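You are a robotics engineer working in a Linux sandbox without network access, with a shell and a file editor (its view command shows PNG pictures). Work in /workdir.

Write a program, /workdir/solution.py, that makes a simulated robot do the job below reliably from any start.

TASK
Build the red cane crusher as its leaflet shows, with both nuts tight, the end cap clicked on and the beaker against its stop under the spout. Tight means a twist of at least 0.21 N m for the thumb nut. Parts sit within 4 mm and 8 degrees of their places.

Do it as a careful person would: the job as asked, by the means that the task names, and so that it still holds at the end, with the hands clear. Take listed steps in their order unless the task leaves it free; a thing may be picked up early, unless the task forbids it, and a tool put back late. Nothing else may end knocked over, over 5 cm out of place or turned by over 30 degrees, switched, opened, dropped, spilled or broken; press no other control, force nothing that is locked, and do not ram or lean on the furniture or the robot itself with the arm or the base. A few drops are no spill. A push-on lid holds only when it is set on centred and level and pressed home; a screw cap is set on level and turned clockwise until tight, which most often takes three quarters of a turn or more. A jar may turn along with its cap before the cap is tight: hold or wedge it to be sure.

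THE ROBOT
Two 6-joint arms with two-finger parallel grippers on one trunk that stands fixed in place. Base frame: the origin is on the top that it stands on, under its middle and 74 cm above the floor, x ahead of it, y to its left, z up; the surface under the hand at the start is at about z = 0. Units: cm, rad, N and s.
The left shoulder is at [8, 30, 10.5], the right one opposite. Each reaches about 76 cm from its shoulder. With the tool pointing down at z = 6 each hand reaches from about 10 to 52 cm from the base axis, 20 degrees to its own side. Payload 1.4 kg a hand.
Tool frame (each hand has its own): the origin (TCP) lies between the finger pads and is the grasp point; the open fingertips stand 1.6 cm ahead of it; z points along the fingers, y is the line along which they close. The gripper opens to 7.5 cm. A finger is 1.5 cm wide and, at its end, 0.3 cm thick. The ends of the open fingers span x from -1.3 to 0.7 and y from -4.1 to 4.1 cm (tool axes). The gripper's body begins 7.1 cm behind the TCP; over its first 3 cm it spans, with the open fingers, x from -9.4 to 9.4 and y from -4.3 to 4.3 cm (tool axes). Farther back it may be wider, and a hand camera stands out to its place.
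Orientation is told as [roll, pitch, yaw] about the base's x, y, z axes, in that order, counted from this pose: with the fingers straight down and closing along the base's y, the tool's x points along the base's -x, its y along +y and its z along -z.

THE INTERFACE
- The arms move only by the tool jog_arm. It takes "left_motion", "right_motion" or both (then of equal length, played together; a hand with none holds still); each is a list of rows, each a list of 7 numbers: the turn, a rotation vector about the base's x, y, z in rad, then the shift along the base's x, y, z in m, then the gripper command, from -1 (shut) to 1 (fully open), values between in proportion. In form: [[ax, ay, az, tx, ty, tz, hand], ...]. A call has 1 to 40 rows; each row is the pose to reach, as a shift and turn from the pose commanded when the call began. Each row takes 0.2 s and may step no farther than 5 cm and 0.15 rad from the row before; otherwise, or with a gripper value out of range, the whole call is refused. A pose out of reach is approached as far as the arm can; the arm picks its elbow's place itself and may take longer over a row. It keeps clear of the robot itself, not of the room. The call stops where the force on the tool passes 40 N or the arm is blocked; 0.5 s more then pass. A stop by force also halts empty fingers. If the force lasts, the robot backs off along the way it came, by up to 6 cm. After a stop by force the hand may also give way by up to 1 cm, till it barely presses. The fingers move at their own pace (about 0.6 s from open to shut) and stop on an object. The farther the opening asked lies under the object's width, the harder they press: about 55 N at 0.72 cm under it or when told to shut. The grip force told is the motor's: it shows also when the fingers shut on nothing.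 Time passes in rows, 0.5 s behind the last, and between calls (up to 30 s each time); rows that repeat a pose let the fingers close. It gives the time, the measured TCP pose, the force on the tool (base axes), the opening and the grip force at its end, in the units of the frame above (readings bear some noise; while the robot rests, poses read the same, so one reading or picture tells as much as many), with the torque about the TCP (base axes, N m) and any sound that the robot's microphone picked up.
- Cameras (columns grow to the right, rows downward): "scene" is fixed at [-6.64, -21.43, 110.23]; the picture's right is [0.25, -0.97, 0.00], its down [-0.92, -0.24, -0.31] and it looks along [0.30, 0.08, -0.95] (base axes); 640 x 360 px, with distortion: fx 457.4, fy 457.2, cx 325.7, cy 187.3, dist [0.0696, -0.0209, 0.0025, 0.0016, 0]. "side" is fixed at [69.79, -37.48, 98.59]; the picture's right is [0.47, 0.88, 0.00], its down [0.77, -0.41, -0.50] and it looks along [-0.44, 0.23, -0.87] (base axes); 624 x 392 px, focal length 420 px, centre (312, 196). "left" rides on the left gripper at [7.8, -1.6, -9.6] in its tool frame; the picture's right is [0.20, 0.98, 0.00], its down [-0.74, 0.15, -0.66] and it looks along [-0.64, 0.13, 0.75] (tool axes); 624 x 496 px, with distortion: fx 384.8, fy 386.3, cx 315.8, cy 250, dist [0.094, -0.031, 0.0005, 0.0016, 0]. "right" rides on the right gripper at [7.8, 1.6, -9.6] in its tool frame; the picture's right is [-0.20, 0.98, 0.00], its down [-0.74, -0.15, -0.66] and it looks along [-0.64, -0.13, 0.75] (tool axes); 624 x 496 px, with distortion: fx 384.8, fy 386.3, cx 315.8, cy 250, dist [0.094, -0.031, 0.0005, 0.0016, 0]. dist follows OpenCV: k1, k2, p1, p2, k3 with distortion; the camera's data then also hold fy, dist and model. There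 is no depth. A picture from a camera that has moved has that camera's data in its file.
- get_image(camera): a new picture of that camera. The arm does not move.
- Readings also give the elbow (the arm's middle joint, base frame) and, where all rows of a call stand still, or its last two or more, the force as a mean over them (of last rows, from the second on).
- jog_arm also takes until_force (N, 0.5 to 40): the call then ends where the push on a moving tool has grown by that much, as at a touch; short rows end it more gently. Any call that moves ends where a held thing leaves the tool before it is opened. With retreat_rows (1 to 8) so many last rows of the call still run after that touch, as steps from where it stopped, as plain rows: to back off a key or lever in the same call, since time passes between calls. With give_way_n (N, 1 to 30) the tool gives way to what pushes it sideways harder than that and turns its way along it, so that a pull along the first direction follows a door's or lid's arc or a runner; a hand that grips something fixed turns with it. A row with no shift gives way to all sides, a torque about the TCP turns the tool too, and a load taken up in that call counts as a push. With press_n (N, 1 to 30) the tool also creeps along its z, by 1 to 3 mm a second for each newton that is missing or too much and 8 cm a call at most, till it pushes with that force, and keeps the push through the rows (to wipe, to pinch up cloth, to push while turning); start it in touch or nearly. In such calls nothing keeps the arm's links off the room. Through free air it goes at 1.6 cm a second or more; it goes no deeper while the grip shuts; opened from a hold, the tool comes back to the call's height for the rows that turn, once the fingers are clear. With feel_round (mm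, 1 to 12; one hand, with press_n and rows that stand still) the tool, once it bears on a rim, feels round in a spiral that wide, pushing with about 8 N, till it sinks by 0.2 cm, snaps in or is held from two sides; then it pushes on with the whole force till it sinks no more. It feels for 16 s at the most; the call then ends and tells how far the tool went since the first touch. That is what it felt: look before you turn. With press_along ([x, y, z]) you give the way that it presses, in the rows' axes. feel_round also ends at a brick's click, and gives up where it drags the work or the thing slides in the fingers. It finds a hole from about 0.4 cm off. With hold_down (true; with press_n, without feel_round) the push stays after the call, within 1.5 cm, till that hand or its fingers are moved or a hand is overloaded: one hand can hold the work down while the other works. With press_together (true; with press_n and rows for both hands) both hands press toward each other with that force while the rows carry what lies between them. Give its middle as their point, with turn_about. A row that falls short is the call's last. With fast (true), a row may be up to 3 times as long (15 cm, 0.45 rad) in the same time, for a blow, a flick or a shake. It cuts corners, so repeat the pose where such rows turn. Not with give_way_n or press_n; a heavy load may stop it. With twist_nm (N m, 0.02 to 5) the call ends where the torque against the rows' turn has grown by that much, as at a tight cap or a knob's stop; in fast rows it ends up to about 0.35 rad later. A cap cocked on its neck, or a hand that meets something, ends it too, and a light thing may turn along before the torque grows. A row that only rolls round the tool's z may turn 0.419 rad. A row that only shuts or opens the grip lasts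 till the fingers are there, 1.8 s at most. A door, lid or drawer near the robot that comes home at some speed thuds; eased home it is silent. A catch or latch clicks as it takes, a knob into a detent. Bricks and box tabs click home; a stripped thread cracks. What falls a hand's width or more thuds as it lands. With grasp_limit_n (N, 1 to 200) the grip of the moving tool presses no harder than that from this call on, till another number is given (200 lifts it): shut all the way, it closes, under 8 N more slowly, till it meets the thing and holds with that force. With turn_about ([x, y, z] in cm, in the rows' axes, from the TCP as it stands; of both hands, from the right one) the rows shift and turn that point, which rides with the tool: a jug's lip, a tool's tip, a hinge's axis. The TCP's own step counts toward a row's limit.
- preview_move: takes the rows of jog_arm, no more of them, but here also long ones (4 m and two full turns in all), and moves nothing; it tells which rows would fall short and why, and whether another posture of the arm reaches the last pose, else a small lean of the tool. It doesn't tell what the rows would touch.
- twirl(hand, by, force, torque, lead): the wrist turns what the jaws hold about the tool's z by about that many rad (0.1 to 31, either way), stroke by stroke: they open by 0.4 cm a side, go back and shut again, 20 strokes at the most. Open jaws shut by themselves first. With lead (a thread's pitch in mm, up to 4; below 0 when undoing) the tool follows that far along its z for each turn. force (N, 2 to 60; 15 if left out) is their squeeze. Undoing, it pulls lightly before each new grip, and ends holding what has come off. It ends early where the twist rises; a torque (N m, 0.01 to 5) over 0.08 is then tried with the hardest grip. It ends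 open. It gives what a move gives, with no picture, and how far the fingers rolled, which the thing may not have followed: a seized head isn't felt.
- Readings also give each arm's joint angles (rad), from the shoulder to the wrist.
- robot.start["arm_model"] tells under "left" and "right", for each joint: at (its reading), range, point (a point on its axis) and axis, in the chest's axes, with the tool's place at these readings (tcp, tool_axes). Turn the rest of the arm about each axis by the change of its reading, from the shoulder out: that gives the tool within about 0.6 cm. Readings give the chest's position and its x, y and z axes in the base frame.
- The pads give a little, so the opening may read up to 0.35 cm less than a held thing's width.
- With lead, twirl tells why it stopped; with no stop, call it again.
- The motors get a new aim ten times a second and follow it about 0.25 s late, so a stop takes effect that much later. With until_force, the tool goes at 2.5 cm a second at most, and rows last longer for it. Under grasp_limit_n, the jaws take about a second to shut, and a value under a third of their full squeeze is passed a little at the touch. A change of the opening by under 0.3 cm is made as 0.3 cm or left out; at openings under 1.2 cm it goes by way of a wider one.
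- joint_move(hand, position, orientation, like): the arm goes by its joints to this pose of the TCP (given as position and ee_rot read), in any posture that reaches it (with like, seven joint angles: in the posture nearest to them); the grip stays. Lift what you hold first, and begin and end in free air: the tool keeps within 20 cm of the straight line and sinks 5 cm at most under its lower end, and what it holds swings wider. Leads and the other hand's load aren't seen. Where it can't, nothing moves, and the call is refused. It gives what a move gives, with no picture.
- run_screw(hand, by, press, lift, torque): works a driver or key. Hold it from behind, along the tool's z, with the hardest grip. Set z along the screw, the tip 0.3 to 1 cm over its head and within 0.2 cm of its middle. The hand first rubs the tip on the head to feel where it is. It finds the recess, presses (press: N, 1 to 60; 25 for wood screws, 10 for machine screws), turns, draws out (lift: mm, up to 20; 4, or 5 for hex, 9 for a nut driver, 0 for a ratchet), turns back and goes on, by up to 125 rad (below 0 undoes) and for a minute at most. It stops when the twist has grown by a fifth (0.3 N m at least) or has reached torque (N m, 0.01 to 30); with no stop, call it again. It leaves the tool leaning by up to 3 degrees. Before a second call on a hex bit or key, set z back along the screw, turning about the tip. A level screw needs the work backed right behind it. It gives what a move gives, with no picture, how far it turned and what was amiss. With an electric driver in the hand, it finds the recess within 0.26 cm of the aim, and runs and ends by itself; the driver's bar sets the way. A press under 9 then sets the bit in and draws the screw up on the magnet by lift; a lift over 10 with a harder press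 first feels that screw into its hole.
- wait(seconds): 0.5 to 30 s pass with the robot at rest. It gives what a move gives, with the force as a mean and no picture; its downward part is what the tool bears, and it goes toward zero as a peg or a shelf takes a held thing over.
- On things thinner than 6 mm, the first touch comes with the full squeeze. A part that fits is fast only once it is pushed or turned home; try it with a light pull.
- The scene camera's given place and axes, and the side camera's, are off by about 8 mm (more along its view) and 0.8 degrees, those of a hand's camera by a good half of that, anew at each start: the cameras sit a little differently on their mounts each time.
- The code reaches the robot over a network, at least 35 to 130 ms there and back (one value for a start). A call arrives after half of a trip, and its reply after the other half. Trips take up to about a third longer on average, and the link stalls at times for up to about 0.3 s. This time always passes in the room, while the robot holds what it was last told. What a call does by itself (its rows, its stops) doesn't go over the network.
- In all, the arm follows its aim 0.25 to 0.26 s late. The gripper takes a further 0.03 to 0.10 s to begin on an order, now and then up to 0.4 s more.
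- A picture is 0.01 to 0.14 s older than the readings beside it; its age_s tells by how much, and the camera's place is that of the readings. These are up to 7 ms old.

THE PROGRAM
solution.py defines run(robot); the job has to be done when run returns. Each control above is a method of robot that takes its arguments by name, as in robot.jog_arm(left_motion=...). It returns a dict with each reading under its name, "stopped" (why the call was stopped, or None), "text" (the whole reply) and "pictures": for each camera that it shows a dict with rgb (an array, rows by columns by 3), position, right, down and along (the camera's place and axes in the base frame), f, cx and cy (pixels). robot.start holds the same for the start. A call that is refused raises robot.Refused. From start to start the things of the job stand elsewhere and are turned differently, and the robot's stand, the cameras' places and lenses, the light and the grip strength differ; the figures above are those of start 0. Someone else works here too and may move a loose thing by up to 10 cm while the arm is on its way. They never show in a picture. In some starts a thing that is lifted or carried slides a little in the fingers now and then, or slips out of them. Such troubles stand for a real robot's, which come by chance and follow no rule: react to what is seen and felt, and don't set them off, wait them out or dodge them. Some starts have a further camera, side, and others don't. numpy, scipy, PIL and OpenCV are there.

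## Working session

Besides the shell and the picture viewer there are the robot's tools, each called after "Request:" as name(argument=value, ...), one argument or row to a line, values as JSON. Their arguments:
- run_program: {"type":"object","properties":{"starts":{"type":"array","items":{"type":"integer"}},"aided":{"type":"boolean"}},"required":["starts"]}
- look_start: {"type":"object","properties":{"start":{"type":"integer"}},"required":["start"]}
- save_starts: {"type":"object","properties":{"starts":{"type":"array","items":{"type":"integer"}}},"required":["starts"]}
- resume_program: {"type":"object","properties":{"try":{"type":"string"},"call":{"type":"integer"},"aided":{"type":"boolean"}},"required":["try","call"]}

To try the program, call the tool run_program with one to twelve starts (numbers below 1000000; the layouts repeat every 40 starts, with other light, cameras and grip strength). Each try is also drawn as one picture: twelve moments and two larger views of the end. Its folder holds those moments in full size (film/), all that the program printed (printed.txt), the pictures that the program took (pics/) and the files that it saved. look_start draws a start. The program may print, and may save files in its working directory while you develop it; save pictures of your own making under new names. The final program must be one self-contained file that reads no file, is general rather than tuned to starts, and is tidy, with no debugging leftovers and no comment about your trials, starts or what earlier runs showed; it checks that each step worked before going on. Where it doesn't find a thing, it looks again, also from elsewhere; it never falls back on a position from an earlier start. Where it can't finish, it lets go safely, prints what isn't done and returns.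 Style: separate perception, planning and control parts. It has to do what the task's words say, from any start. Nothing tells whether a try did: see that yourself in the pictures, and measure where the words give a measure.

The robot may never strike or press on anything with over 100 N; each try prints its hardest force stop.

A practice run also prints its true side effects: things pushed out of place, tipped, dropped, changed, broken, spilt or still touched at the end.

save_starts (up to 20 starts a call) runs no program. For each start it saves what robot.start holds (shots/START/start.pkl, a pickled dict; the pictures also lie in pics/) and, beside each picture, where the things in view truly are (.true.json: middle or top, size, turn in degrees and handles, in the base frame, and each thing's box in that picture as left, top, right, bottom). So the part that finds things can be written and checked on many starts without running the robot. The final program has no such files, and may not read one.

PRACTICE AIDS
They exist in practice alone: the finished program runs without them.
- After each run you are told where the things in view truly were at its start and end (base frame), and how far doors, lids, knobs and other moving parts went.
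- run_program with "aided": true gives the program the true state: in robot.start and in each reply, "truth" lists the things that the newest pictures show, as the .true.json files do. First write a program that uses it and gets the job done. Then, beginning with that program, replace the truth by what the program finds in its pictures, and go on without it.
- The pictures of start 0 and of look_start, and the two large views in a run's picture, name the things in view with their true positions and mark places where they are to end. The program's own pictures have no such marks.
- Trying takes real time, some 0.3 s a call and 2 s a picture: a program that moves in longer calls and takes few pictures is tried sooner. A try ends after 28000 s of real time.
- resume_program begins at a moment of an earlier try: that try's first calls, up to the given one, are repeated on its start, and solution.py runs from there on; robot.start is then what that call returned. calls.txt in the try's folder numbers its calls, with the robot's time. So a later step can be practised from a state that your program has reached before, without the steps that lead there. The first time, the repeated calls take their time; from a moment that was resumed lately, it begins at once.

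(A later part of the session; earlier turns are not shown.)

View /workdir/tmp/a.png

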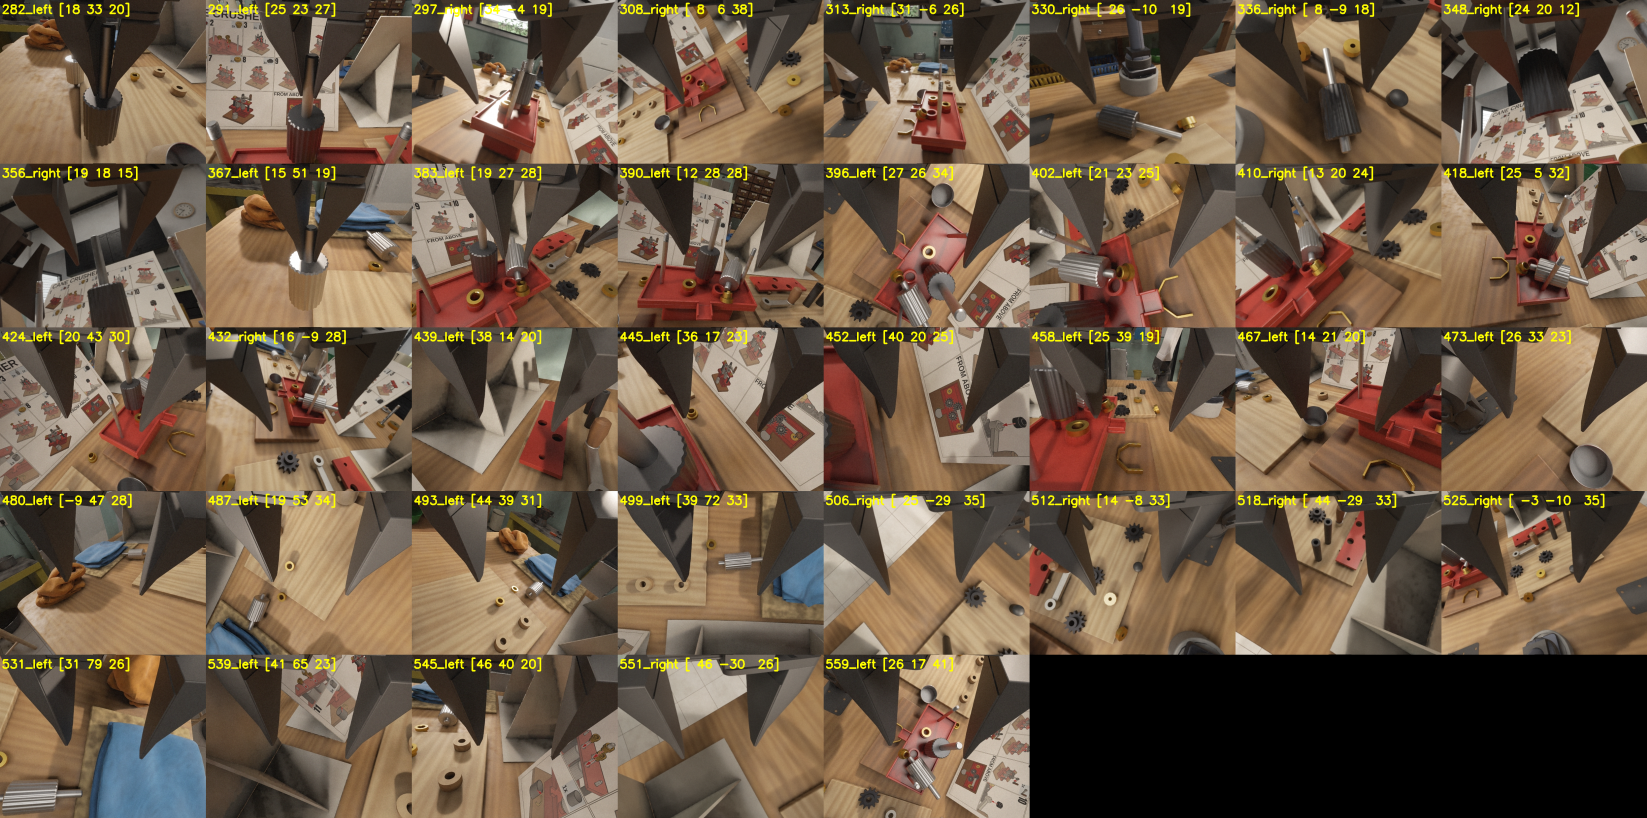

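```bash
cd /workdir && python3 dev/fp.py 045_start117 352 392 1 0.5 5; sed -n 320,385p runs/045_start117/calls.txt | awk '{printf "%s:%s:%s ",$1,$2,substr($4,1,3)}'; cat tmp/r1_117.txt
```

```text
320:741.9:jog 321:741.9:get 322:742.9:jog 323:744.3:jog 324:745.4:jog 325:745.5:get 326:754.6:jog 327:757.4:jog 328:760.0:jog 329:768.8:jog 330:770.3:jog 331:772.1:jog 332:779.9:jog 333:780.0:get 334:780.1:get 335:782.0:jog 336:783.0:jog 337:783.9:jog 338:785.3:jog 339:787.6:jog 340:787.6:get 341:787.7:get 342:794.8:jog 343:798.3:jog 344:798.4:get 345:801.6:jog 346:801.6:get 347:805.1:jog 348:805.1:get 349:808.8:jog 350:808.9:get 351:814.0:jog 352:814.0:get 353:822.6:jog 354:822.6:get 355:826.1:jog 356:826.2:get 357:831.5:jog 358:831.5:get 359:840.2:jog 360:849.5:jog 361:849.6:get 362:851.4:jog 363:851.4:get 364:853.8:jog 365:853.9:get 366:857.4:jog 367:864.2:jog 368:870.0:jog 369:870.0:get 370:874.1:jog 371:874.2:get 372:875.9:jog 373:875.9:get 374:878.7:jog 375:878.8:get 376:885.7:jog 377:885.7:get 378:889.3:jog 379:889.4:get 380:894.2:jog 381:902.9:jog 382:902.9:get 383:906.5:jog 384:906.6:get 385:908.8:jog 
```

View /workdir/tmp/a.png

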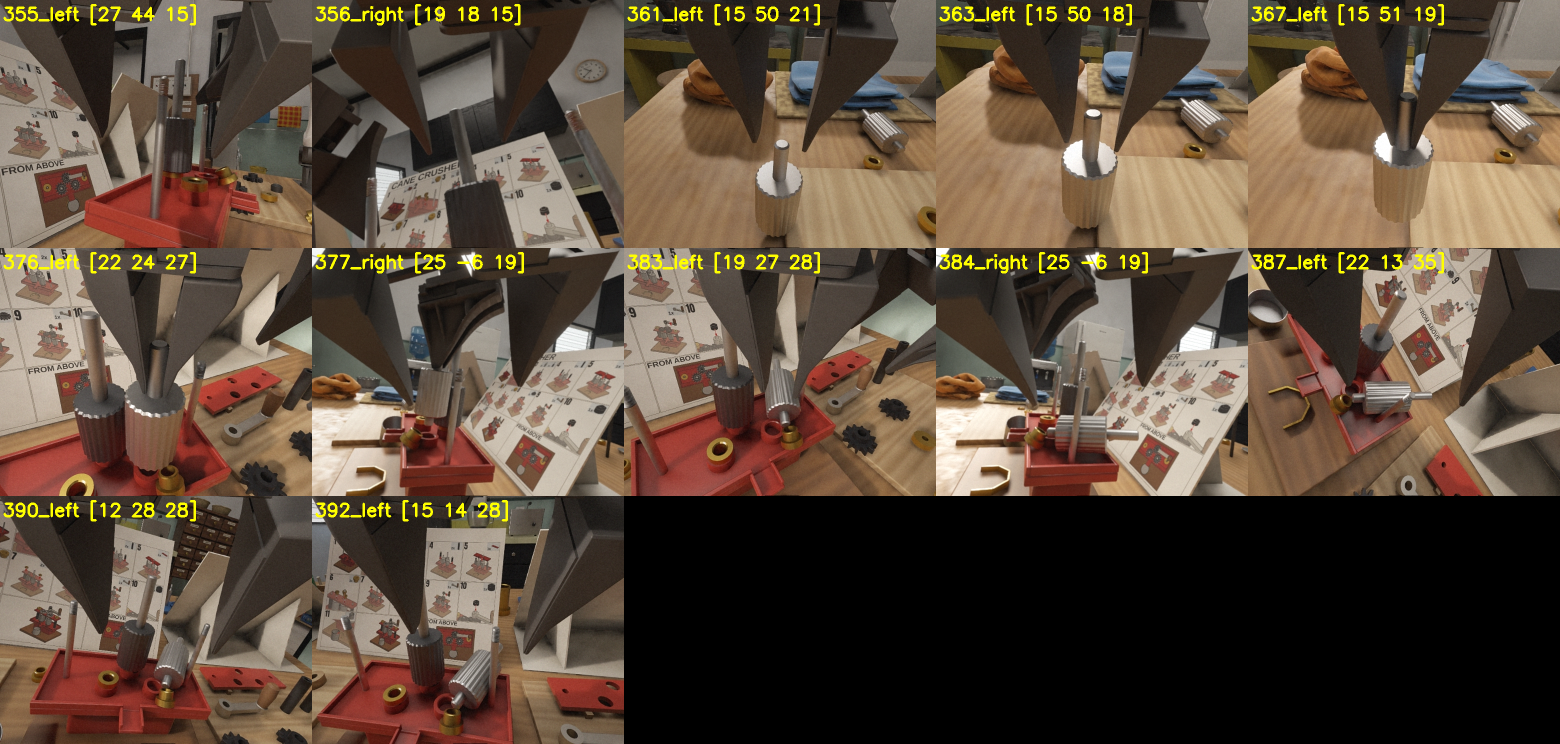

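```bash
cd /workdir && python3 dev/fp.py 045_start117 262 313 1 0.45 6; sed -n 235,275p runs/045_start117/calls.txt | awk '{printf "%s:%s:%s ",$1,$2,substr($4,1,3)}'; cat tmp/r1_117.txt
```

```text
235:567.9:get 236:574.5:jog 237:576.3:jog 238:576.3:get 239:577.7:jog 240:577.8:get 241:578.8:jog 242:580.5:jog 243:581.7:jog 244:581.7:get 245:590.7:jog 246:592.1:jog 247:593.0:jog 248:595.9:jog 249:596.0:get 250:596.2:get 251:598.5:jog 252:599.7:jog 253:599.7:get 254:599.9:get 255:602.2:jog 256:604.2:jog 257:605.3:jog 258:605.4:get 259:605.6:get 260:607.9:jog 261:610.0:jog 262:611.2:jog 263:611.2:get 264:611.5:get 265:614.0:jog 266:614.9:jog 267:623.2:jog 268:628.7:jog 269:628.8:get 270:635.6:jog 271:635.6:get 272:635.8:get 273:640.3:jog 274:640.3:get 275:645.1:jog 
```

View /workdir/tmp/a.png

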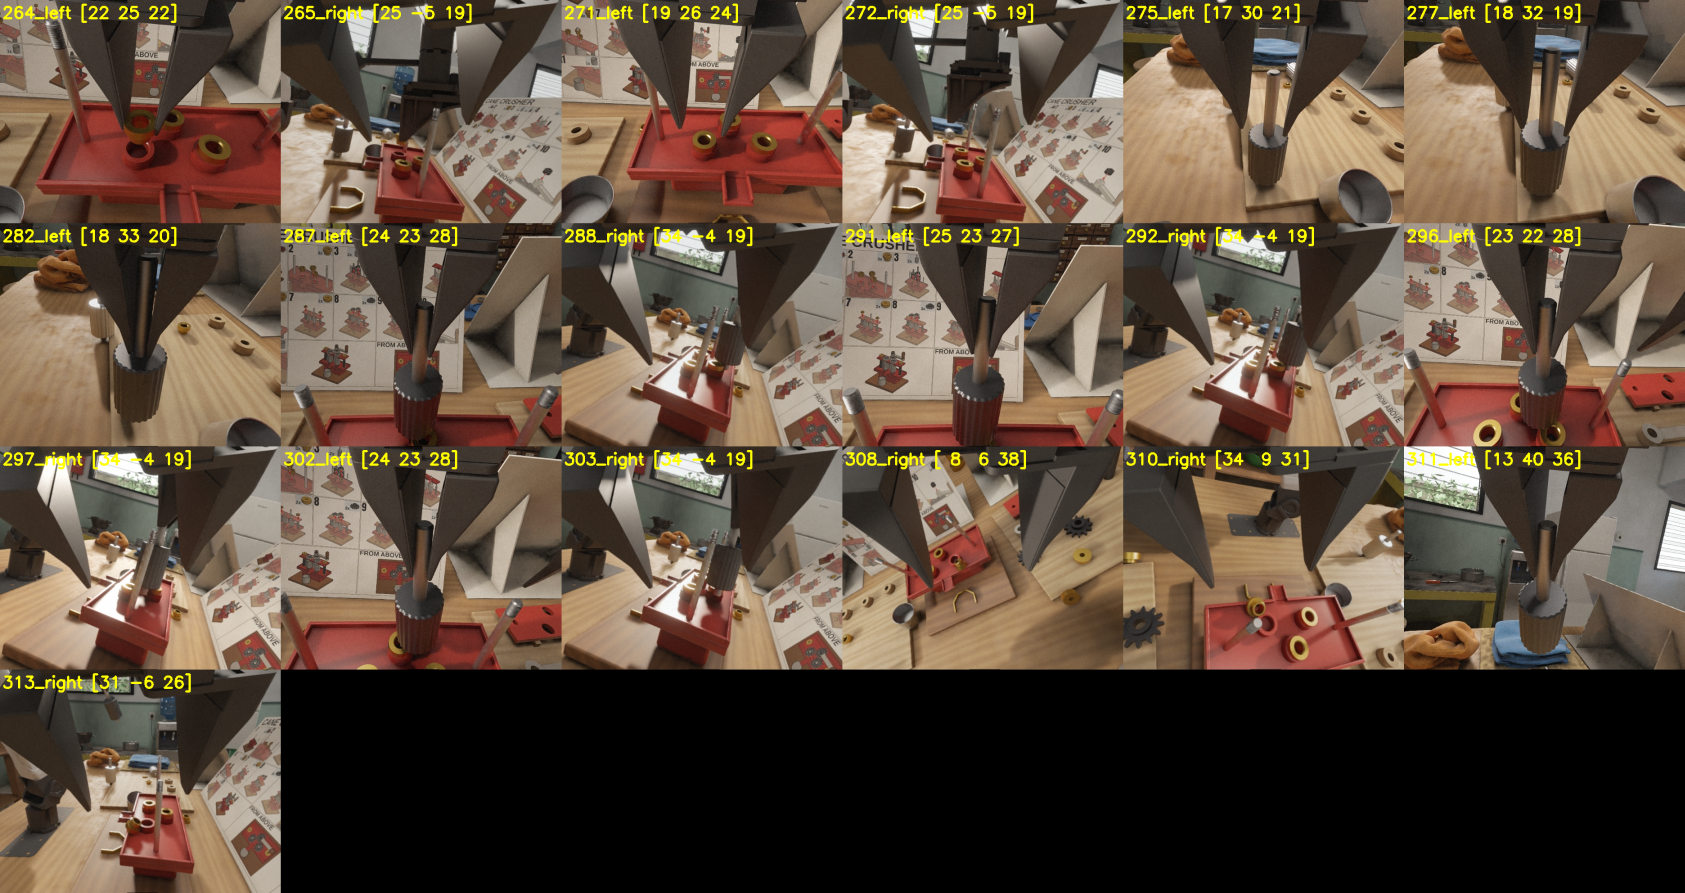

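```bash
cd /workdir && cat src/k_work.py
```

```text
class Worker(Scout):
    """Takes parts up and sets them down, guided by the hands' cameras. `tried` is the hand that last set about such a
    thing, with its posture."""
    tried = None

    def sighted(self, part, picture, span, lying):
        """Corrects the pose of a part, lying or in the air, by a fresh picture. Tells whether that shows it."""
        fit, frame = find_nearby(part, picture, self.scene.screens([part]), span, lying)
        moved = carry(frame.at, part.kind.shape.middle) - part.middle()
        log("sighted", part.kind.name, moved, fit)
        if fit > np.interp(norm(moved), (0.4, 0.9), (0.12, 0.42)):
            part.frame = frame
        return part.frame is frame

    def close_on(self, leg, alone=True):
        """Shuts a hand on a part in a leg's hold. Unless it is `alone`, the other arm has to stay where it is."""
        part, hand, drive = leg.part, leg.hand, self.drive
        grasp = part.frame.world() @ leg.hold
        self.tried = hand, self.arms[hand].joints_for(grasp)
        opening, back = self.approach(hand, part, leg.grip, grasp)
        self.go(hand, self.arms[hand].joints_for(shifted(grasp, back)), opening, alone)
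        for share, span in ((0.3, 1.0), (0.0, 0.3)):
            before = part.frame.world()
            if not (self.sighted(part, self.picture(hand), span, alone) or part.seat or not alone):
                raise Missed(f"the {part.kind.name} is not where it was")
            grasp = follows(part.kind, before, part.frame.world(), leg.grip.point) @ grasp
            drive.reach(hand, shifted(grasp, share * back))
            if share and drive.force(hand) > 16:
                raise Trouble(f"the hand meets something on its way to the {part.kind.name}")
        log("at grasp", step_between(drive.tool(hand), grasp)[3:])
        if self.pinch(hand, part, leg.grip) > 0.2 and leg.grip.past:
            drive.fingers(hand, max(opening, drive.opening(hand) + 0.5))
            axis = part.frame.world()[:3, 2]
            drive.reach(hand, shifted(grasp, -0.25 * axis * np.sign(axis @ grasp[:3, 2])))
            self.pinch(hand, part, leg.grip)

    def take(self, leg, alone=True):
        self.close_on(leg, alone)
        self.take_over(leg.hand, leg.part, leg.grip)

    def pick(self, leg):
        shift = way_off(self.scene, leg.part) if leg.drag is None else leg.drag
        try:
            self.take(leg)
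        except Missed:
            self.withdraw(leg.hand)
            self.forget(leg.part)
            raise
        self.drive.load[leg.hand] = leg.part.kind.mass
        self.drive.reach(leg.hand, shifted(self.drive.tool(leg.hand), shift))

    def hand_over(self, leg):
        """Passes a held part to the other hand, which takes it in a leg's hold."""
        drive, part, taker, giver = self.drive, leg.part, leg.hand, OTHER[leg.hand]
        self.check_hold(giver)
        holds = {giver: inverse(self.in_tool(giver)), taker: leg.hold}
        spaces = {hand: Space(self.arms[hand], self.riding(hand), self.scene.solids()) for hand in HANDS}
        self.go(giver, self.arms[giver].joints_for(meeting_pose(spaces, holds, self.rng) @ holds[giver]))
        self.check_hold(giver)
        at, riding = drive.tool(giver) @ self.in_tool(giver), self.held.pop(giver).frame
        part.loosen(at)
        self.scene.parts.append(part)
        try:
            self.take(leg, False)
        except Trouble:
            with contextlib.suppress(Trouble):
                self.withdraw(taker)
            self.scene.parts.remove(part)
            part.frame, self.held[giver] = riding, part
            raise
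        drive.load[taker] = part.kind.mass
        drive.relax(giver)
        drive.fingers(giver, FULL_OPENING)
        drive.reach(giver, drive.tool(giver) @ pose(-5 * Z))
        self.park(giver)

    def check_hold(self, hand, least=0.14):
        """Finds the held part's pose in the fingers; returns the picture that told it."""
        part = self.held[hand]
        if not self.holds(hand):
            raise Trouble(f"the {part.kind.name} has slipped from the fingers")
        picture = self.picture(hand)
        if find_in_hand(part, [picture], self.arms[hand].mount()) < least:
            raise Trouble(f"the {part.kind.name} has shifted in the fingers")
        return picture

    def put(self, hand, rests):
        """Sets the held part down on the table, in the first of the rests that the hand can take it to."""
        drive, arm, kind = self.drive, self.arms[hand], self.held[hand].kind
        self.check_hold(hand, -1.0)
        turns = {0: np.arange(0, 360, 5), 1: np.zeros(1), 12: np.arange(15, 360, 30)}[kind.fold] * DEG
        for let_go, lying in rests:
            with contextlib.suppress(Trouble):
                at = best_pose(arm, self.scene.solids(), self.in_tool(hand), drive.opening(hand) + 0.9,
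                               let_go @ spin(turns), (0.1 * Z, 2.5 * Z))
                break
        else:
            raise Trouble(f"no place to set the {kind.name} down")
        tool = at @ inverse(self.in_tool(hand))
        self.tried = hand, arm.joints_for(tool)
        self.go(hand, arm.joints_for(shifted(tool, 2.5 * Z)))
        drive.reach(hand, shifted(tool, -0.25 * Z), 3.0)
        log("put", step_between(tool, drive.tool(hand))[3:])
        part = self.let_go(hand, 1.4)
        drive.play(hand, [drive.wish[hand]] * 4)
        part.frame.at = lying @ inverse(let_go) @ at if kind.fold else lying
        self.withdraw(hand)
        if not np.allclose(let_go, lying):
            self.forget(part)

    def put_aside(self, hand):
        part = self.held[hand]
        self.put(hand, itertools.chain(rests_for(self.scene, part), topples_for(self.scene, part, self.rng)))


class Fitting:
    """Brings the part that a hand holds into its seat, while the other hand's camera watches."""

    def __init__(self, worker, hand, seat):
        self.worker, self.hand, self.seat = worker, hand, seat
        self.drive, self.scene, self.arm, self.part = worker.drive, worker.scene, worker.arms[hand], worker.held[hand]
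        self.out = self.scene.base.frame.at[:3, :3] @ seat.out
        self.seated, self.watched = None, False
        self.places = (np.array([(x, 0, 0) for x, _ in STUDS]) if seat.kind is PLATE
                       else 0.7 * heading(np.arange(4) * np.pi / 2))

    def mesh_turn(self, at):
        """The least turn with which a gear in a pose meshes with the gear on the long shaft."""
        mate = next((part for part in self.scene.parts if part.kind is GEAR and part.seat
                     and part.seat.shaft is ROLL_SEATS[0]), None)
        if mate is None or self.seat.kind is not GEAR:
            return 0.0
        between = np.arctan2(*(at[:3, 3] - mate.middle())[1::-1])
        return wrap(2 * between - yaw_of(mate.frame.world()) - yaw_of(at) + np.pi / 12, np.pi / 6)

    def posture(self, distance):
        return self.arm.joints_for(shifted(self.seated, distance * self.out))

    def arrive(self):
        """Takes the part to where it waits before the first gate, and the other camera to a view of it."""
        worker, hand, seat = self.worker, self.hand, self.seat
        worker.check_hold(hand)
        turns = np.zeros(1) if seat.kind.fold == 1 else np.arange(96) * np.pi / 48
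        poses = self.scene.base.frame.at @ pose(seat.place) @ spin(turns)
        poses = poses @ spin(np.array([self.mesh_turn(at) for at in poses]))
        at = best_pose(self.arm, self.scene.solids(), worker.in_tool(hand), self.drive.opening(hand), poses,
                       way_in(self.scene, seat))
        self.seated = at @ inverse(worker.in_tool(hand))
        worker.tried = hand, self.posture(seat.gates[0])
        waiting = np.array([self.posture(seat.gates[0] + more) for more in (0.8, 1.1, 1.4, 1.7)])
        merits = worker.space(hand).clearance(waiting, 0.8) + 0.02 * np.arange(4) * (self.arm.room(waiting) > 0.04)
        worker.go(hand, waiting[merits.argmax()])
        self.watch(at)

    def watch(self, at):
        worker, hand, other, seat = self.worker, self.hand, OTHER[self.hand], self.seat
        postures = [self.drive.joints(hand), self.posture(seat.gates[0] / 2), self.posture(seat.drop)]
        middles, radii = (np.concatenate(each) for each in zip(*[worker.balls(hand, q) for q in postures]))
        space = Space(worker.arms[other], hand_balls(other, FULL_OPENING), self.scene.solids(), (middles, radii))
        points = np.concatenate([carry(at, self.places) + (gate + more) * self.out
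                                 for gate, more in ((seat.gates[0], 0.8), (seat.gates[0], 0.0), (seat.gates[-1], 0.0))])
        eye = carry(self.drive.tool(hand), self.arm.mount()[:3, 3])
        for q in side_views(space, self.drive.lenses[other], self.drive.balls(hand), points, eye, self.scene.screens(),
                            self.drive.joints(other), worker.rng):
            with contextlib.suppress(Trouble):
                if travel_between(q, self.drive.joints(other)) > 0.02:
                    worker.go(other, q, FULL_OPENING, tidy=False)
                self.watched = True
                return
        worker.make_room(hand, postures)

    def measure(self, gate):
        """Finds in fresh pictures the tool's pose, as the arm's model has it, in which the part is seated. Tells how
        far the hindmost of the part's places has still to go."""
        part, seat, base = self.part, self.seat, self.scene.base
        pictures = [self.worker.check_hold(self.hand)]
        if self.watched:
            pictures.append(self.worker.picture(OTHER[self.hand]))
        modelled, found = pictures[0].frame.at, find_crusher(self.scene, pictures, part)
        if found[base][0] < 0.3:
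            raise Trouble("the crusher is not where it was")
        if self.watched and found[part][0] < 0.55:
            find_in_hand(part, pictures, self.arm.mount(), self.scene.screens())
            find_crusher(self.scene, pictures, part)
        into_model = modelled @ inverse(pictures[0].frame.at)
        goal = base.frame.at @ pose(seat.place)
        if seat.shaft and gate == seat.gates[0]:
            top = carry(self.scene.fitted(seat.shaft).frame.world(), (seat.place[2] + gate - seat.shaft.place[2]) * Z)
            goal = shifted(goal, (top - goal[:3, 3]) * [1, 1, 0])
        log("off", (at := inverse(goal) @ part.frame.world())[:3, 3], "tilt", at[:2, 2] / DEG, "yaw", yaw_of(at) / DEG)
        move = follows(part.kind, part.frame.world(), goal, (0, 0, 0))
        move = turn_about(goal[:3, 3], rot_about(Z, self.mesh_turn(move @ part.frame.world()))) @ move
        self.seated = into_model @ move @ inverse(into_model) @ self.drive.tool(self.hand)
        places = carry(part.frame.world(), self.places)
        log("to go", (places - carry(move, places)) @ self.out)
        return np.max((places - carry(move, places)) @ self.out)

    def offset(self):
        """How far the part has still to go along its way, and its shift across the way."""
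        origin = self.worker.in_tool(self.hand)[:3, 3]
        offset = carry(self.drive.tool(self.hand), origin) - carry(self.seated, origin)
        return offset @ self.out, offset - (offset @ self.out) * self.out

    def slide(self, distance):
        """Moves the part on to a distance from its seat, a short way at a time, till something stops it."""
        while True:
            aim = max(distance, self.offset()[0] - 1.8)
            self.drive.reach(self.hand, shifted(self.seated, aim * self.out), 3.5)
            log("slide", aim, *self.offset(), self.drive.readings[self.hand + "_ft_force"])
            if aim == distance or self.offset()[0] > aim + 1.0:
                return

    def run_up(self, gate):
        """The distance from the seat at which the hand best sets out for a gate."""
        distances = gate + np.array((0.3, 0.6, 0.9, 1.2) if gate == self.seat.gates[0] else (0.3, 0.6))
        postures = np.array([self.posture(distance) for distance in distances])
        space = Space(self.arm, hand_balls(self.hand, self.drive.opening(self.hand)), self.scene.solids())
        merits = space.clearance(postures, 0.2) + 0.05 * distances * (self.arm.room(postures) > 0.02)
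        return distances[merits.argmax()]

    def peck(self, gate, distance, aside):
        """Draws the part back from a gate and moves it on to a distance from its seat, shifted aside."""
        drive, hand = self.drive, self.hand
        up = drive.line(hand, shifted(self.seated, aside + self.run_up(gate) * self.out), step=0.7)
        down = drive.line(hand, shifted(self.seated, aside + distance * self.out), self.arm.tool(up[-1]), 0.5)
        drive.play(hand, [*up, up[-1], *down])

    def enter(self, gate):
        """Gets the part past one of its seat's gates. After a miss it aims anew, and then a little round about."""
        drive, hand, seat, aside = self.drive, self.hand, self.seat, np.zeros(3)
        low = max(gate - 0.7, seat.drop - 0.2)
        if gate != seat.gates[0]:
            self.slide(gate + 0.5)
        for misses in range(7):
            if misses or gate == seat.gates[0] or seat.kind in (GEAR, PLATE):
                self.measure(gate)
            if misses:
                self.peck(gate, gate + 0.3, 0 * Z)
                aside = 0.15 * (misses > 1) * np.cross(heading(2.5 * misses), self.out) - 0.7 * self.offset()[1]
            self.peck(gate, low, aside)
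            if gate - 0.35 <= self.offset()[0] < gate - 0.05:
                drive.reach(hand, shifted(self.seated, aside + (low - 0.35) * self.out), 2.5)
            log("peck", gate, *self.offset(), drive.readings[hand + "_ft_force"], drive.opening(hand))
            if self.offset()[0] < gate - 0.35:
                plain = (self.watched and not misses and norm(self.offset()[1]) < 0.35
                         and (seat.kind, gate) != (PLATE, seat.gates[-1]))
                if plain or self.measure(gate) < gate - 0.15 and norm(self.offset()[1]) < 0.6:
                    return
            drive.reach(hand, shifted(drive.tool(hand), max(gate + 0.4 - self.offset()[0], 0.2) * self.out), 3.5)
        raise Trouble(f"the {seat.kind.name} does not go in")

    def insert(self):
        """Brings the part into its seat and lets it go. If it does not go in, it is drawn back."""
        worker, seat = self.worker, self.seat
        self.arrive()
        self.drive.sounds.clear()
        try:
            for gate in seat.gates:
                self.enter(gate)
            self.slide(seat.drop - 0.25)
            if seat.kind is CAP and not self.drive.snapped():
                self.press()
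            elif seat.kind is PLATE:
                self.settle()
            elif seat.kind in ROLLS and self.offset()[0] > 0.5:
                raise Trouble(f"the {seat.kind.name} does not sink into its bush")
        except Trouble as trouble:
            log("  in fitting:", trouble)
            if worker.holds(self.hand):
                self.drive.push[self.hand] = np.zeros(3)
                self.drive.reach(self.hand, shifted(self.seated, (seat.gates[0] + 0.8) * self.out), 3.5)
                raise
        worker.let_go(self.hand).sit(seat, self.scene.base)
        worker.withdraw(self.hand)

    def settle(self):
        """Lifts the plate and lowers it again, a few times at most, while it hangs on the studs above the sleeves."""
        for misses in range(4):
            if self.measure(0.0) < 0.42:
                return
            self.peck(0.8, 1.1, 0 * Z)
            self.peck(0.8, -0.25, 0.1 * (misses > 0) * heading(2.5 * misses) - 0.7 * self.offset()[1])
            log("settle", *self.offset(), self.drive.readings[self.hand + "_ft_force"])

    def press(self):
        """Pushes the part home, harder and harder, till it snaps, the arm is at its limit or the fingers slip."""
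        drive, hand = self.drive, self.hand
        for force in range(6, 52, 3):
            before = self.offset()[0]
            drive.push[hand] = -force * self.out
            stopped = drive.play(hand, [self.posture(0.0)] * 3)
            log("press", force, *self.offset(), drive.readings[hand + "_ft_force"], drive.sounds)
            if drive.snapped():
                return
            if stopped or self.offset()[0] < before - 0.8 or norm(self.offset()[1]) > 0.6 + 0.03 * force:
                break
        raise Trouble(f"the {self.seat.kind.name} does not snap on")


class Screwing:
    """Turns a thumb nut down its stud, stroke by stroke, with a leaning hand."""
    OPEN, TWIST = 4.1, 0.42

    def __init__(self, worker, nut):
        self.worker, self.drive, self.scene, self.nut = worker, worker.drive, worker.scene, nut
        self.at = self.scene.base.frame.at @ pose((*nut.seat.place[:2], PLATE_TOP + 0.2))
        solids = self.scene.solids([nut])
        plans = {hand: longest_stroke(Space(worker.arms[hand], hand_balls(hand, self.OPEN), solids), self.at)
                 for hand in HANDS}
        self.hand = min(plans, key=lambda hand: plans[hand][0])
        self.tools = plans[self.hand][1]
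        if self.tools is None:
            raise Trouble("no hand can turn the thumb nut")
        self.arm = worker.arms[self.hand]
        log("stroke", self.hand, 7.5 * (len(self.tools) - 1), np.arccos(-self.tools[0][2, 2]) / DEG, plans[self.hand][0])

    def sight(self):
        """Finds the nut's height over the plate, and sets the stroke about the nut as the hand's camera sees it."""
        picture = self.worker.picture(self.hand)
        modelled, self.nut.frame.cov = picture.frame.at, doubt(np.array([0.5, 0.5, 1]) * DEG, (0.03, 0.03, 0.3))
        find_crusher(self.scene, [picture])
        at = modelled @ inverse(picture.frame.at) @ self.scene.base.frame.at
        shift = carry(at, (*self.nut.seat.place[:2], PLATE_TOP + 0.2)) - self.at[:3, 3]
        self.at, self.tools = shifted(self.at, shift), shifted(self.tools, shift)
        log("nut", shift, self.nut.frame.at[2, 3] - PLATE_TOP)
        return self.nut.frame.at[2, 3] - PLATE_TOP

    def arrive(self):
        worker, grasp = self.worker, self.tools[len(self.tools) // 2]
        worker.tried = self.hand, self.arm.joints_for(grasp)
        worker.make_room(self.hand, self.arm.joints_for(self.tools))
        back = worker.approach(self.hand, self.nut, NUT.grips[0], grasp)[1]
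        worker.go(self.hand, self.arm.joints_for(shifted(grasp, back)), self.OPEN)
        self.sight()
        self.drive.reach(self.hand, self.tools[len(self.tools) // 2])
        self.swing_back()

    def postures(self, step):
        """The stroke's postures, a step of turn apart."""
        turns = -np.arange(0, (len(self.tools) - 1) * np.pi / 24, step)
        return self.arm.joints_for(turn_about(self.at[:3, 3], rot_about(Z, turns)) @ self.tools[0])

    def swing_back(self):
        """Opens the fingers and takes them back to the stroke's start."""
        self.drive.relax(self.hand)
        self.drive.fingers(self.hand, self.OPEN)
        postures = self.postures(7.5 * DEG)
        self.drive.play(self.hand, postures[travel_between(postures, self.drive.joints(self.hand)).argmin()::-1])

    def grip(self):
        self.drive.fingers(self.hand, 2.0)
        if not 2.4 < self.drive.opening(self.hand) < 3.2:
            self.drive.fingers(self.hand, self.OPEN)
            raise Trouble("the fingers did not get the thumb nut")

    def twist(self):
        return self.drive.readings[f"{self.hand}_moment"][2]

    def run_down(self):
        """Turns the nut till it bears on the plate. Returns the twist that the arm reads when the nut runs free."""
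        free, height, turned, stops = [0.05], self.sight(), 0.0, 0
        for _ in range(90):
            self.grip()
            stopped = self.drive.play(self.hand, self.postures((6 if height > 0.25 else 3) * DEG), twist_nm=0.25)
            free += [self.twist()] * (not stopped)
            self.swing_back()
            turned, stops = turned + len(self.tools) * np.pi / 24, stops + 1 if stopped else 0
            if stopped or turned > 2.5 * np.pi:
                before, height, turned = height, self.sight(), 0.0
                if stopped and height < (0.1 if stops < 3 else 0.33):
                    return np.median(free)
                if not stopped and height > max(before - 0.04, 0.3):
                    break
        if height > THREAD - 0.15:
            self.nut.loosen(self.nut.frame.world())
        raise Trouble("the thumb nut does not run down its stud")

    def tighten(self):
        self.arrive()
        wanted = self.run_down() + self.TWIST
        for _ in range(4):
            self.grip()
            for posture in self.postures(2 * DEG):
                if self.drive.play(self.hand, [posture] * 2) or self.twist() > wanted:
                    break
            twist = self.twist()
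            log("twist", twist, wanted)
            self.drive.relax(self.hand)
            self.drive.fingers(self.hand, self.OPEN)
            if twist > wanted:
                self.nut.frame.at, self.nut.frame.cov = pose((*self.nut.seat.place[:2], PLATE_TOP)), doubt(0.01, 0.03)
                return
            self.swing_back()
        raise Trouble("the thumb nut does not get tight")
```

```bash
cd /workdir && cat src/g_track.py; cat tmp/r1_117.txt; sed -n '/^def fit_frames/,/^def [a-z]/p;/^def edge_terms/,/^def [a-z]/p' src/d_sight.py; grep -n "^def \|^class " src/d_sight.py
```

```text
# ======================================================================================================================
# Perception: following the work
# ======================================================================================================================

def find_nearby(part, picture, screens, span, lying):
    """How well a picture shows a part, lying or in the air, within a span of its place, and its frame there."""
    shape, at, picture.frame.cov = part.kind.shape, part.frame.world(), None
    flat = lying and abs(at[2, 2]) > 0.997
    cov = doubt(np.array([1, 1, 5] if flat else [4, 4, 5]) * DEG, (0.4, 0.4, 0.15 if lying else 0.4))
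    plane = np.eye(3) if lying else picture.frame.at[:3, :3]

    def settled(start, within):
        steps = np.arange(-within, within + 0.01, 0.06)
        start = seek(shape, start, [picture], lattice(steps, steps, [0]) @ plane.T, screens)[1]
        return refine(shape, start, [picture], screens, cov, (3, 3, 3, 2.5, 2, 1.6))[1:]

    best = settled(at, span)
    if best[0] < 0.6 and part.kind is GEAR:
        best = max([best] + [settled(at @ spin(turn * DEG), span) for turn in (-10, 10)], key=lambda found: found[0])
    if best[0] < (0.45 if lying else 0.7) and shape.size > 4:
        for shift in lattice(*[(-0.55, 0, 0.55)] * 3) * span * [1, 1, 0.4 if lying else 1]:
            fit, frame = settled(shifted(at, shift), 0.18)
            best = (fit, frame) if fit > best[0] + 0.05 else best
    return best


def call_roll(scene, picture):
    """Notes for each big loose part in plain view whether a picture shows it in its place."""
    shifts = lattice(*[np.arange(-0.6, 0.61, 0.1)] * 2, [0])
    for part in scene.parts:
        shape, screens = part.kind.shape, scene.screens([part])
        near = norm(picture.eye() - part.middle()) < 45 and picture.faces(part.middle())
        if near and not part.seat and shape.size > 3 and Outline(picture, shape, part.frame, screens).share > 0.6:
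            at = seek(shape, part.frame.world(), [picture], shifts, screens)[1]
            fit, weight = agreement([Outline(picture, shape, Frame(at, None), screens)])
            part.absences = 0 if fit > 0.35 else part.absences + (fit < 0.2 and weight > 15)


def find_in_hand(part, pictures, mount, screens=()):
    """Fits a held part's pose to pictures, the first of which is its own hand's; it may have slid and swung between the
    pads. Tells how well it then agrees with them."""
    shape, before, pads = part.kind.shape, part.frame.at, inverse(mount)
    part.frame.parent, camera = pictures[0].frame, pictures[0].frame.at
    kept = [picture.frame.cov for picture in pictures]
    for picture in pictures:
        picture.frame.cov = None

    def settled(start, reaches):
        part.frame.at = start
        for some in (reaches, (2.5, 2, 1.6)):
            outlines = [Outline(picture, shape, part.frame, screens) for picture in pictures]
            settle(outlines, {part.frame: start}, some, keep=False)
        return agreement(outlines)[0], part.frame.at

    fit, at = settled(before, (2.5,))
    if fit < 0.75:
        fit, at = max((fit + 0.05, at), settled(before, (6, 3, 3)), key=lambda found: found[0])
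    if fit < 0.6:
        steps = np.arange(-1.0, 1.01, 0.1)
        shifts = lattice(steps, [0], steps) @ (camera @ pads)[:3, :3].T
        swings = turn_about(carry(pads, 0.7 * Z), rot_about(pads[:3, 1], np.arange(-45, 46, 3) * DEG))
        found = [seek(shape, camera @ swing @ before, pictures, shifts, screens) for swing in swings]
        for _, start in sorted(found, key=lambda each: -each[0])[:4]:
            other_fit, other = settled(inverse(camera) @ start, (3, 3))
            if other_fit > max(fit + 0.1, 0.5):
                fit, at = other_fit, other
    part.frame.at = at
    for picture, cov in zip(pictures, kept):
        picture.frame.cov = cov
    log("hold", round(fit, 2), step_between(mount @ before, mount @ at) * [57, 57, 57, 1, 1, 1], len(pictures))
    return fit


def straighten_rolls(scene):
    """Sets each seated roll upright again that was followed to a greater lean than its seat allows."""
    for roll in filter(None, map(scene.fitted, ROLL_SEATS)):
        if norm((carry(roll.frame.at, 14 * Z) - roll.seat.place)[:2]) > 0.35:
            log("STRAIGHTEN", (carry(roll.frame.at, 14 * Z) - roll.seat.place)[:2])
            roll.frame.at = roll.seat.at(0)


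def find_crusher(scene, pictures, held=None):
    """Settles the cameras, the crusher with its parts and a held part on pictures. Tells for each part how well it
    agrees with them, and how much of its edges they show; for the base, it tells that of the whole crusher."""
    straighten_rolls(scene)
    scene.base.frame.cov = doubt(np.array([0.02, 0.02, 0.3]) * DEG, (0.1, 0.1, 0.01))
    crusher, loose = [scene.base] + [part for part in scene.parts if part.seat], [held] if held else []
    priors = {each.frame: each.frame.at for each in pictures + crusher + loose}
    for picture in pictures:
        picture.frame.cov = doubt(0.5 * DEG, 0.2)

    def outlines_of(thing):
        screens = scene.screens([thing]) + [s for part in loose if part is not thing for s in part.screens()]
        return [Outline(picture, thing.kind.shape, thing.frame, screens) for picture in pictures]

    whole = [base.take_in(parts) for base, *parts in zip(*map(outlines_of, crusher))]
    settle(whole + sum(map(outlines_of, loose), []), priors, (14, 5), keep=False)
    outlines = {thing: outlines_of(thing) for thing in crusher + loose}
    settle(sum(outlines.values(), []), priors, (5, 3, 3, 2.5, 2, 1.6), keep=False)
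    found = {thing: agreement(each) for thing, each in outlines.items()}
    found[scene.base] = agreement(sum((outlines[thing] for thing in crusher), []))
    log("measure", *[f"{p.hand[0]} %.2f/%d" % agreement([outlines[t][k] for t in crusher]) for k, p in enumerate(pictures)], *[f"held {o.picture.hand[0]} %.2f/%d" % agreement([o]) for t in loose for o in outlines[t]], "bias", *[step_between(priors[p.frame], p.frame.at) * [57, 57, 57, 1, 1, 1] for p in pictures])
    snap(sum(outlines.values(), []), (crusher + loose)[-1])
    return found


def find_turn(scene, part, pictures):
    """Finds how far a seated part is turned about its axis."""
    screens = scene.screens([part])

    def evidence(turn):
        frame = Frame(part.seat.at(turn), None, scene.base.frame)
        found = [Outline(picture, part.kind.shape, frame, screens).scores(3) for picture in pictures]
        return sum(scores.max() - 0.25 * weight for scores, weight in found)

    turns = yaw_of(part.frame.at) + np.arange(0, 360 / part.kind.fold, 1.5) * DEG
    part.frame.at = part.seat.at(max(turns, key=evidence))


def brass_on(scene, bush, picture):
    """The share of a bush's flange that a picture shows in the tint of brass."""
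    ring = carry(bush.frame.world(), 1.02 * heading(np.arange(24) * np.pi / 12) + 1.7 * Z)
    seen = ring[picture.shows(ring) & unhidden(ring, picture.eye(), scene.screens([bush]))]
    columns, rows = np.round(picture.project(seen)[0]).astype(int).T
    return tints_of(picture, scene.wood)[TINTS.index("brass"), rows, columns].sum() / (255 * len(ring))


def find_askew(scene, bush, pictures):
    """The best match of a bush that lies tilted in the mouth of its socket."""
    mouth, screens = carry(scene.base.frame.at, (*bush.seat.place[:2], SOCKET_TOP + 0.85)), scene.screens([bush])
    shifts, bonus = lattice(*[np.arange(-0.6, 0.61, 0.1)] * 3), functools.partial(cover, BUSH, scene.wood)
    tilts, ways = lattice(np.arange(20, 101, 20) * DEG, np.arange(12) * np.pi / 6).T
    found = [seek(BUSH.shape, pose(mouth, turn) @ pose(-BUSH.shape.middle), pictures, shifts, screens, bonus)
             for turn in rot(tilts[:, None] * heading(ways))]
    starts = [polish(BUSH.shape, at, pictures, screens, bonus) for _, at in sorted(found, key=lambda f: -f[0])[:4]]
    return max(judge(scene, BUSH, at, pictures, screens, doubt(6 * DEG, 0.4)) for at in starts)


def find_in_seat(scene, part, pictures, least=0.42):
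    """The pose, in the base's frame, in which pictures show a part in or before its seat; None if they do not."""
    shape, base, screens = part.kind.shape, scene.base.frame, scene.screens([part])
    turned = [other for other, (fit, weight) in find_crusher(scene, pictures).items()
              if fit < {CRANK: 0.7, GEAR: 0.6}.get(other.kind, -np.inf) and weight > 30]
    for other in turned:
        find_turn(scene, other, pictures)
    if turned:
        find_crusher(scene, pictures)
    for picture in pictures:
        picture.frame.cov = doubt(0.05 * DEG, 0.02)
    shifts = np.outer(np.arange(-0.3, 1.8, 0.05), base.at[:3, :3] @ part.seat.out)

    def settled(start):
        start = seek(shape, start, pictures, shifts, screens)[1]
        return refine(shape, start, pictures, screens, doubt(3 * DEG, 0.2), (3, 3, 2.5, 2))

    found = [settled(part.frame.world())]
    if found[0][1] < 0.6 and part.kind is PLATE:
        found += [settled(base.at @ pose(part.seat.place, rot_about(Y, tilt * DEG))) for tilt in np.linspace(-9, 9, 13)]
    weight, fit, frame = max(found, key=lambda each: each[1])
    if fit < 0.6 and part.kind is BUSH and not part.seat.shaft:
        match = find_askew(scene, part, pictures)
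        log("askew", match.evidence, match.fit, np.arccos(0.99999 * match.part.frame.at[2, 2]) / DEG)
        if match.fit > 0.75 and match.evidence > 60 and match.part.frame.at[2, 2] < np.cos(12 * DEG):
            return inverse(base.at) @ match.part.frame.at
    at = inverse(base.at) @ frame.at
    log("VERIFY", part.kind.name, fit, weight, at[:3, 3] - part.seat.place, at[:2, 2] / DEG, yaw_of(at) / DEG)
    doubtful = part.kind is BUSH and (fit < 0.62 or weight < 60)
    if doubtful and all(brass_on(scene, part, picture) < 0.1 for picture in pictures):
        return None
    return at if fit > least and weight > 20 else None


def sits_well(seat, at):
    """Whether a part in a pose, told in the base's frame, sits in a seat."""
    along, across = seat.offset(at)
    if seat.kind is PLATE:
        along += abs(STUDS[0][0] * at[2, 0]) - 0.15
    return along < 0.33 and across < 0.33 and at[2, 2] > np.cos(6.5 * DEG)


def find_base_again(scene, pictures):
    """Finds the base, if it was moved, in pictures from high up."""
    starts, level = [scene.base.frame.at], doubt([1e-4, 1e-4, 0.1], [2, 2, 0.01])
    with contextlib.suppress(Trouble):
        starts.append(find_base(pictures))
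    found = [refine(BASE.shape, start, pictures, (), level, (20, 20, 10, 5, 3, 3, 3, 2.5, 2))
             for start in starts]
    _, fit, frame = max(found, key=lambda each: each[1])
    log("BASE", [each[1] for each in found], step_between(scene.base.frame.at, frame.at) * [57, 57, 57, 1, 1, 1])
    if fit > 0.35:
        scene.base.frame.at = frame.at


def edge_terms(outlines, frames, reach):
    """For all edge samples: how each step of the frames moves them, their weights and their misses."""
    terms = []
    for outline in outlines:
        points, normals, weights, misses = outline.misses(reach)
        rates = np.zeros((len(points), len(frames), 6), np.float32)
        for frame, pull in outline.pulls(points, normals):
            if frame in frames:
                rates[:, frames.index(frame)] = pull
        terms.append((rates.reshape(len(points), -1), weights / (1 + weights.sum() / 150), misses))
    return (np.concatenate(column) for column in zip(*terms))


def settle(outlines, priors=None, reaches=(3, 2.5, 2, 1.6, 1.6), keep=True):
8:def doubt(turn, shift):
14:class Frame:
27:def sample(image, pixels):
33:class Picture:
118:def in_the_way(middles, radii, rays):
125:def unhidden(points, eye, solids):
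136:class Outline:
218:def agreement(outlines):
224:def edge_terms(outlines, frames, reach):
237:def settle(outlines, priors=None, reaches=(3, 2.5, 2, 1.6, 1.6), keep=True):
262:def seek(shape, at, pictures, shifts, screens=(), bonus=None):
277:def refine(shape, at, pictures, screens, cov, reaches=(3, 2.5, 2)):
```

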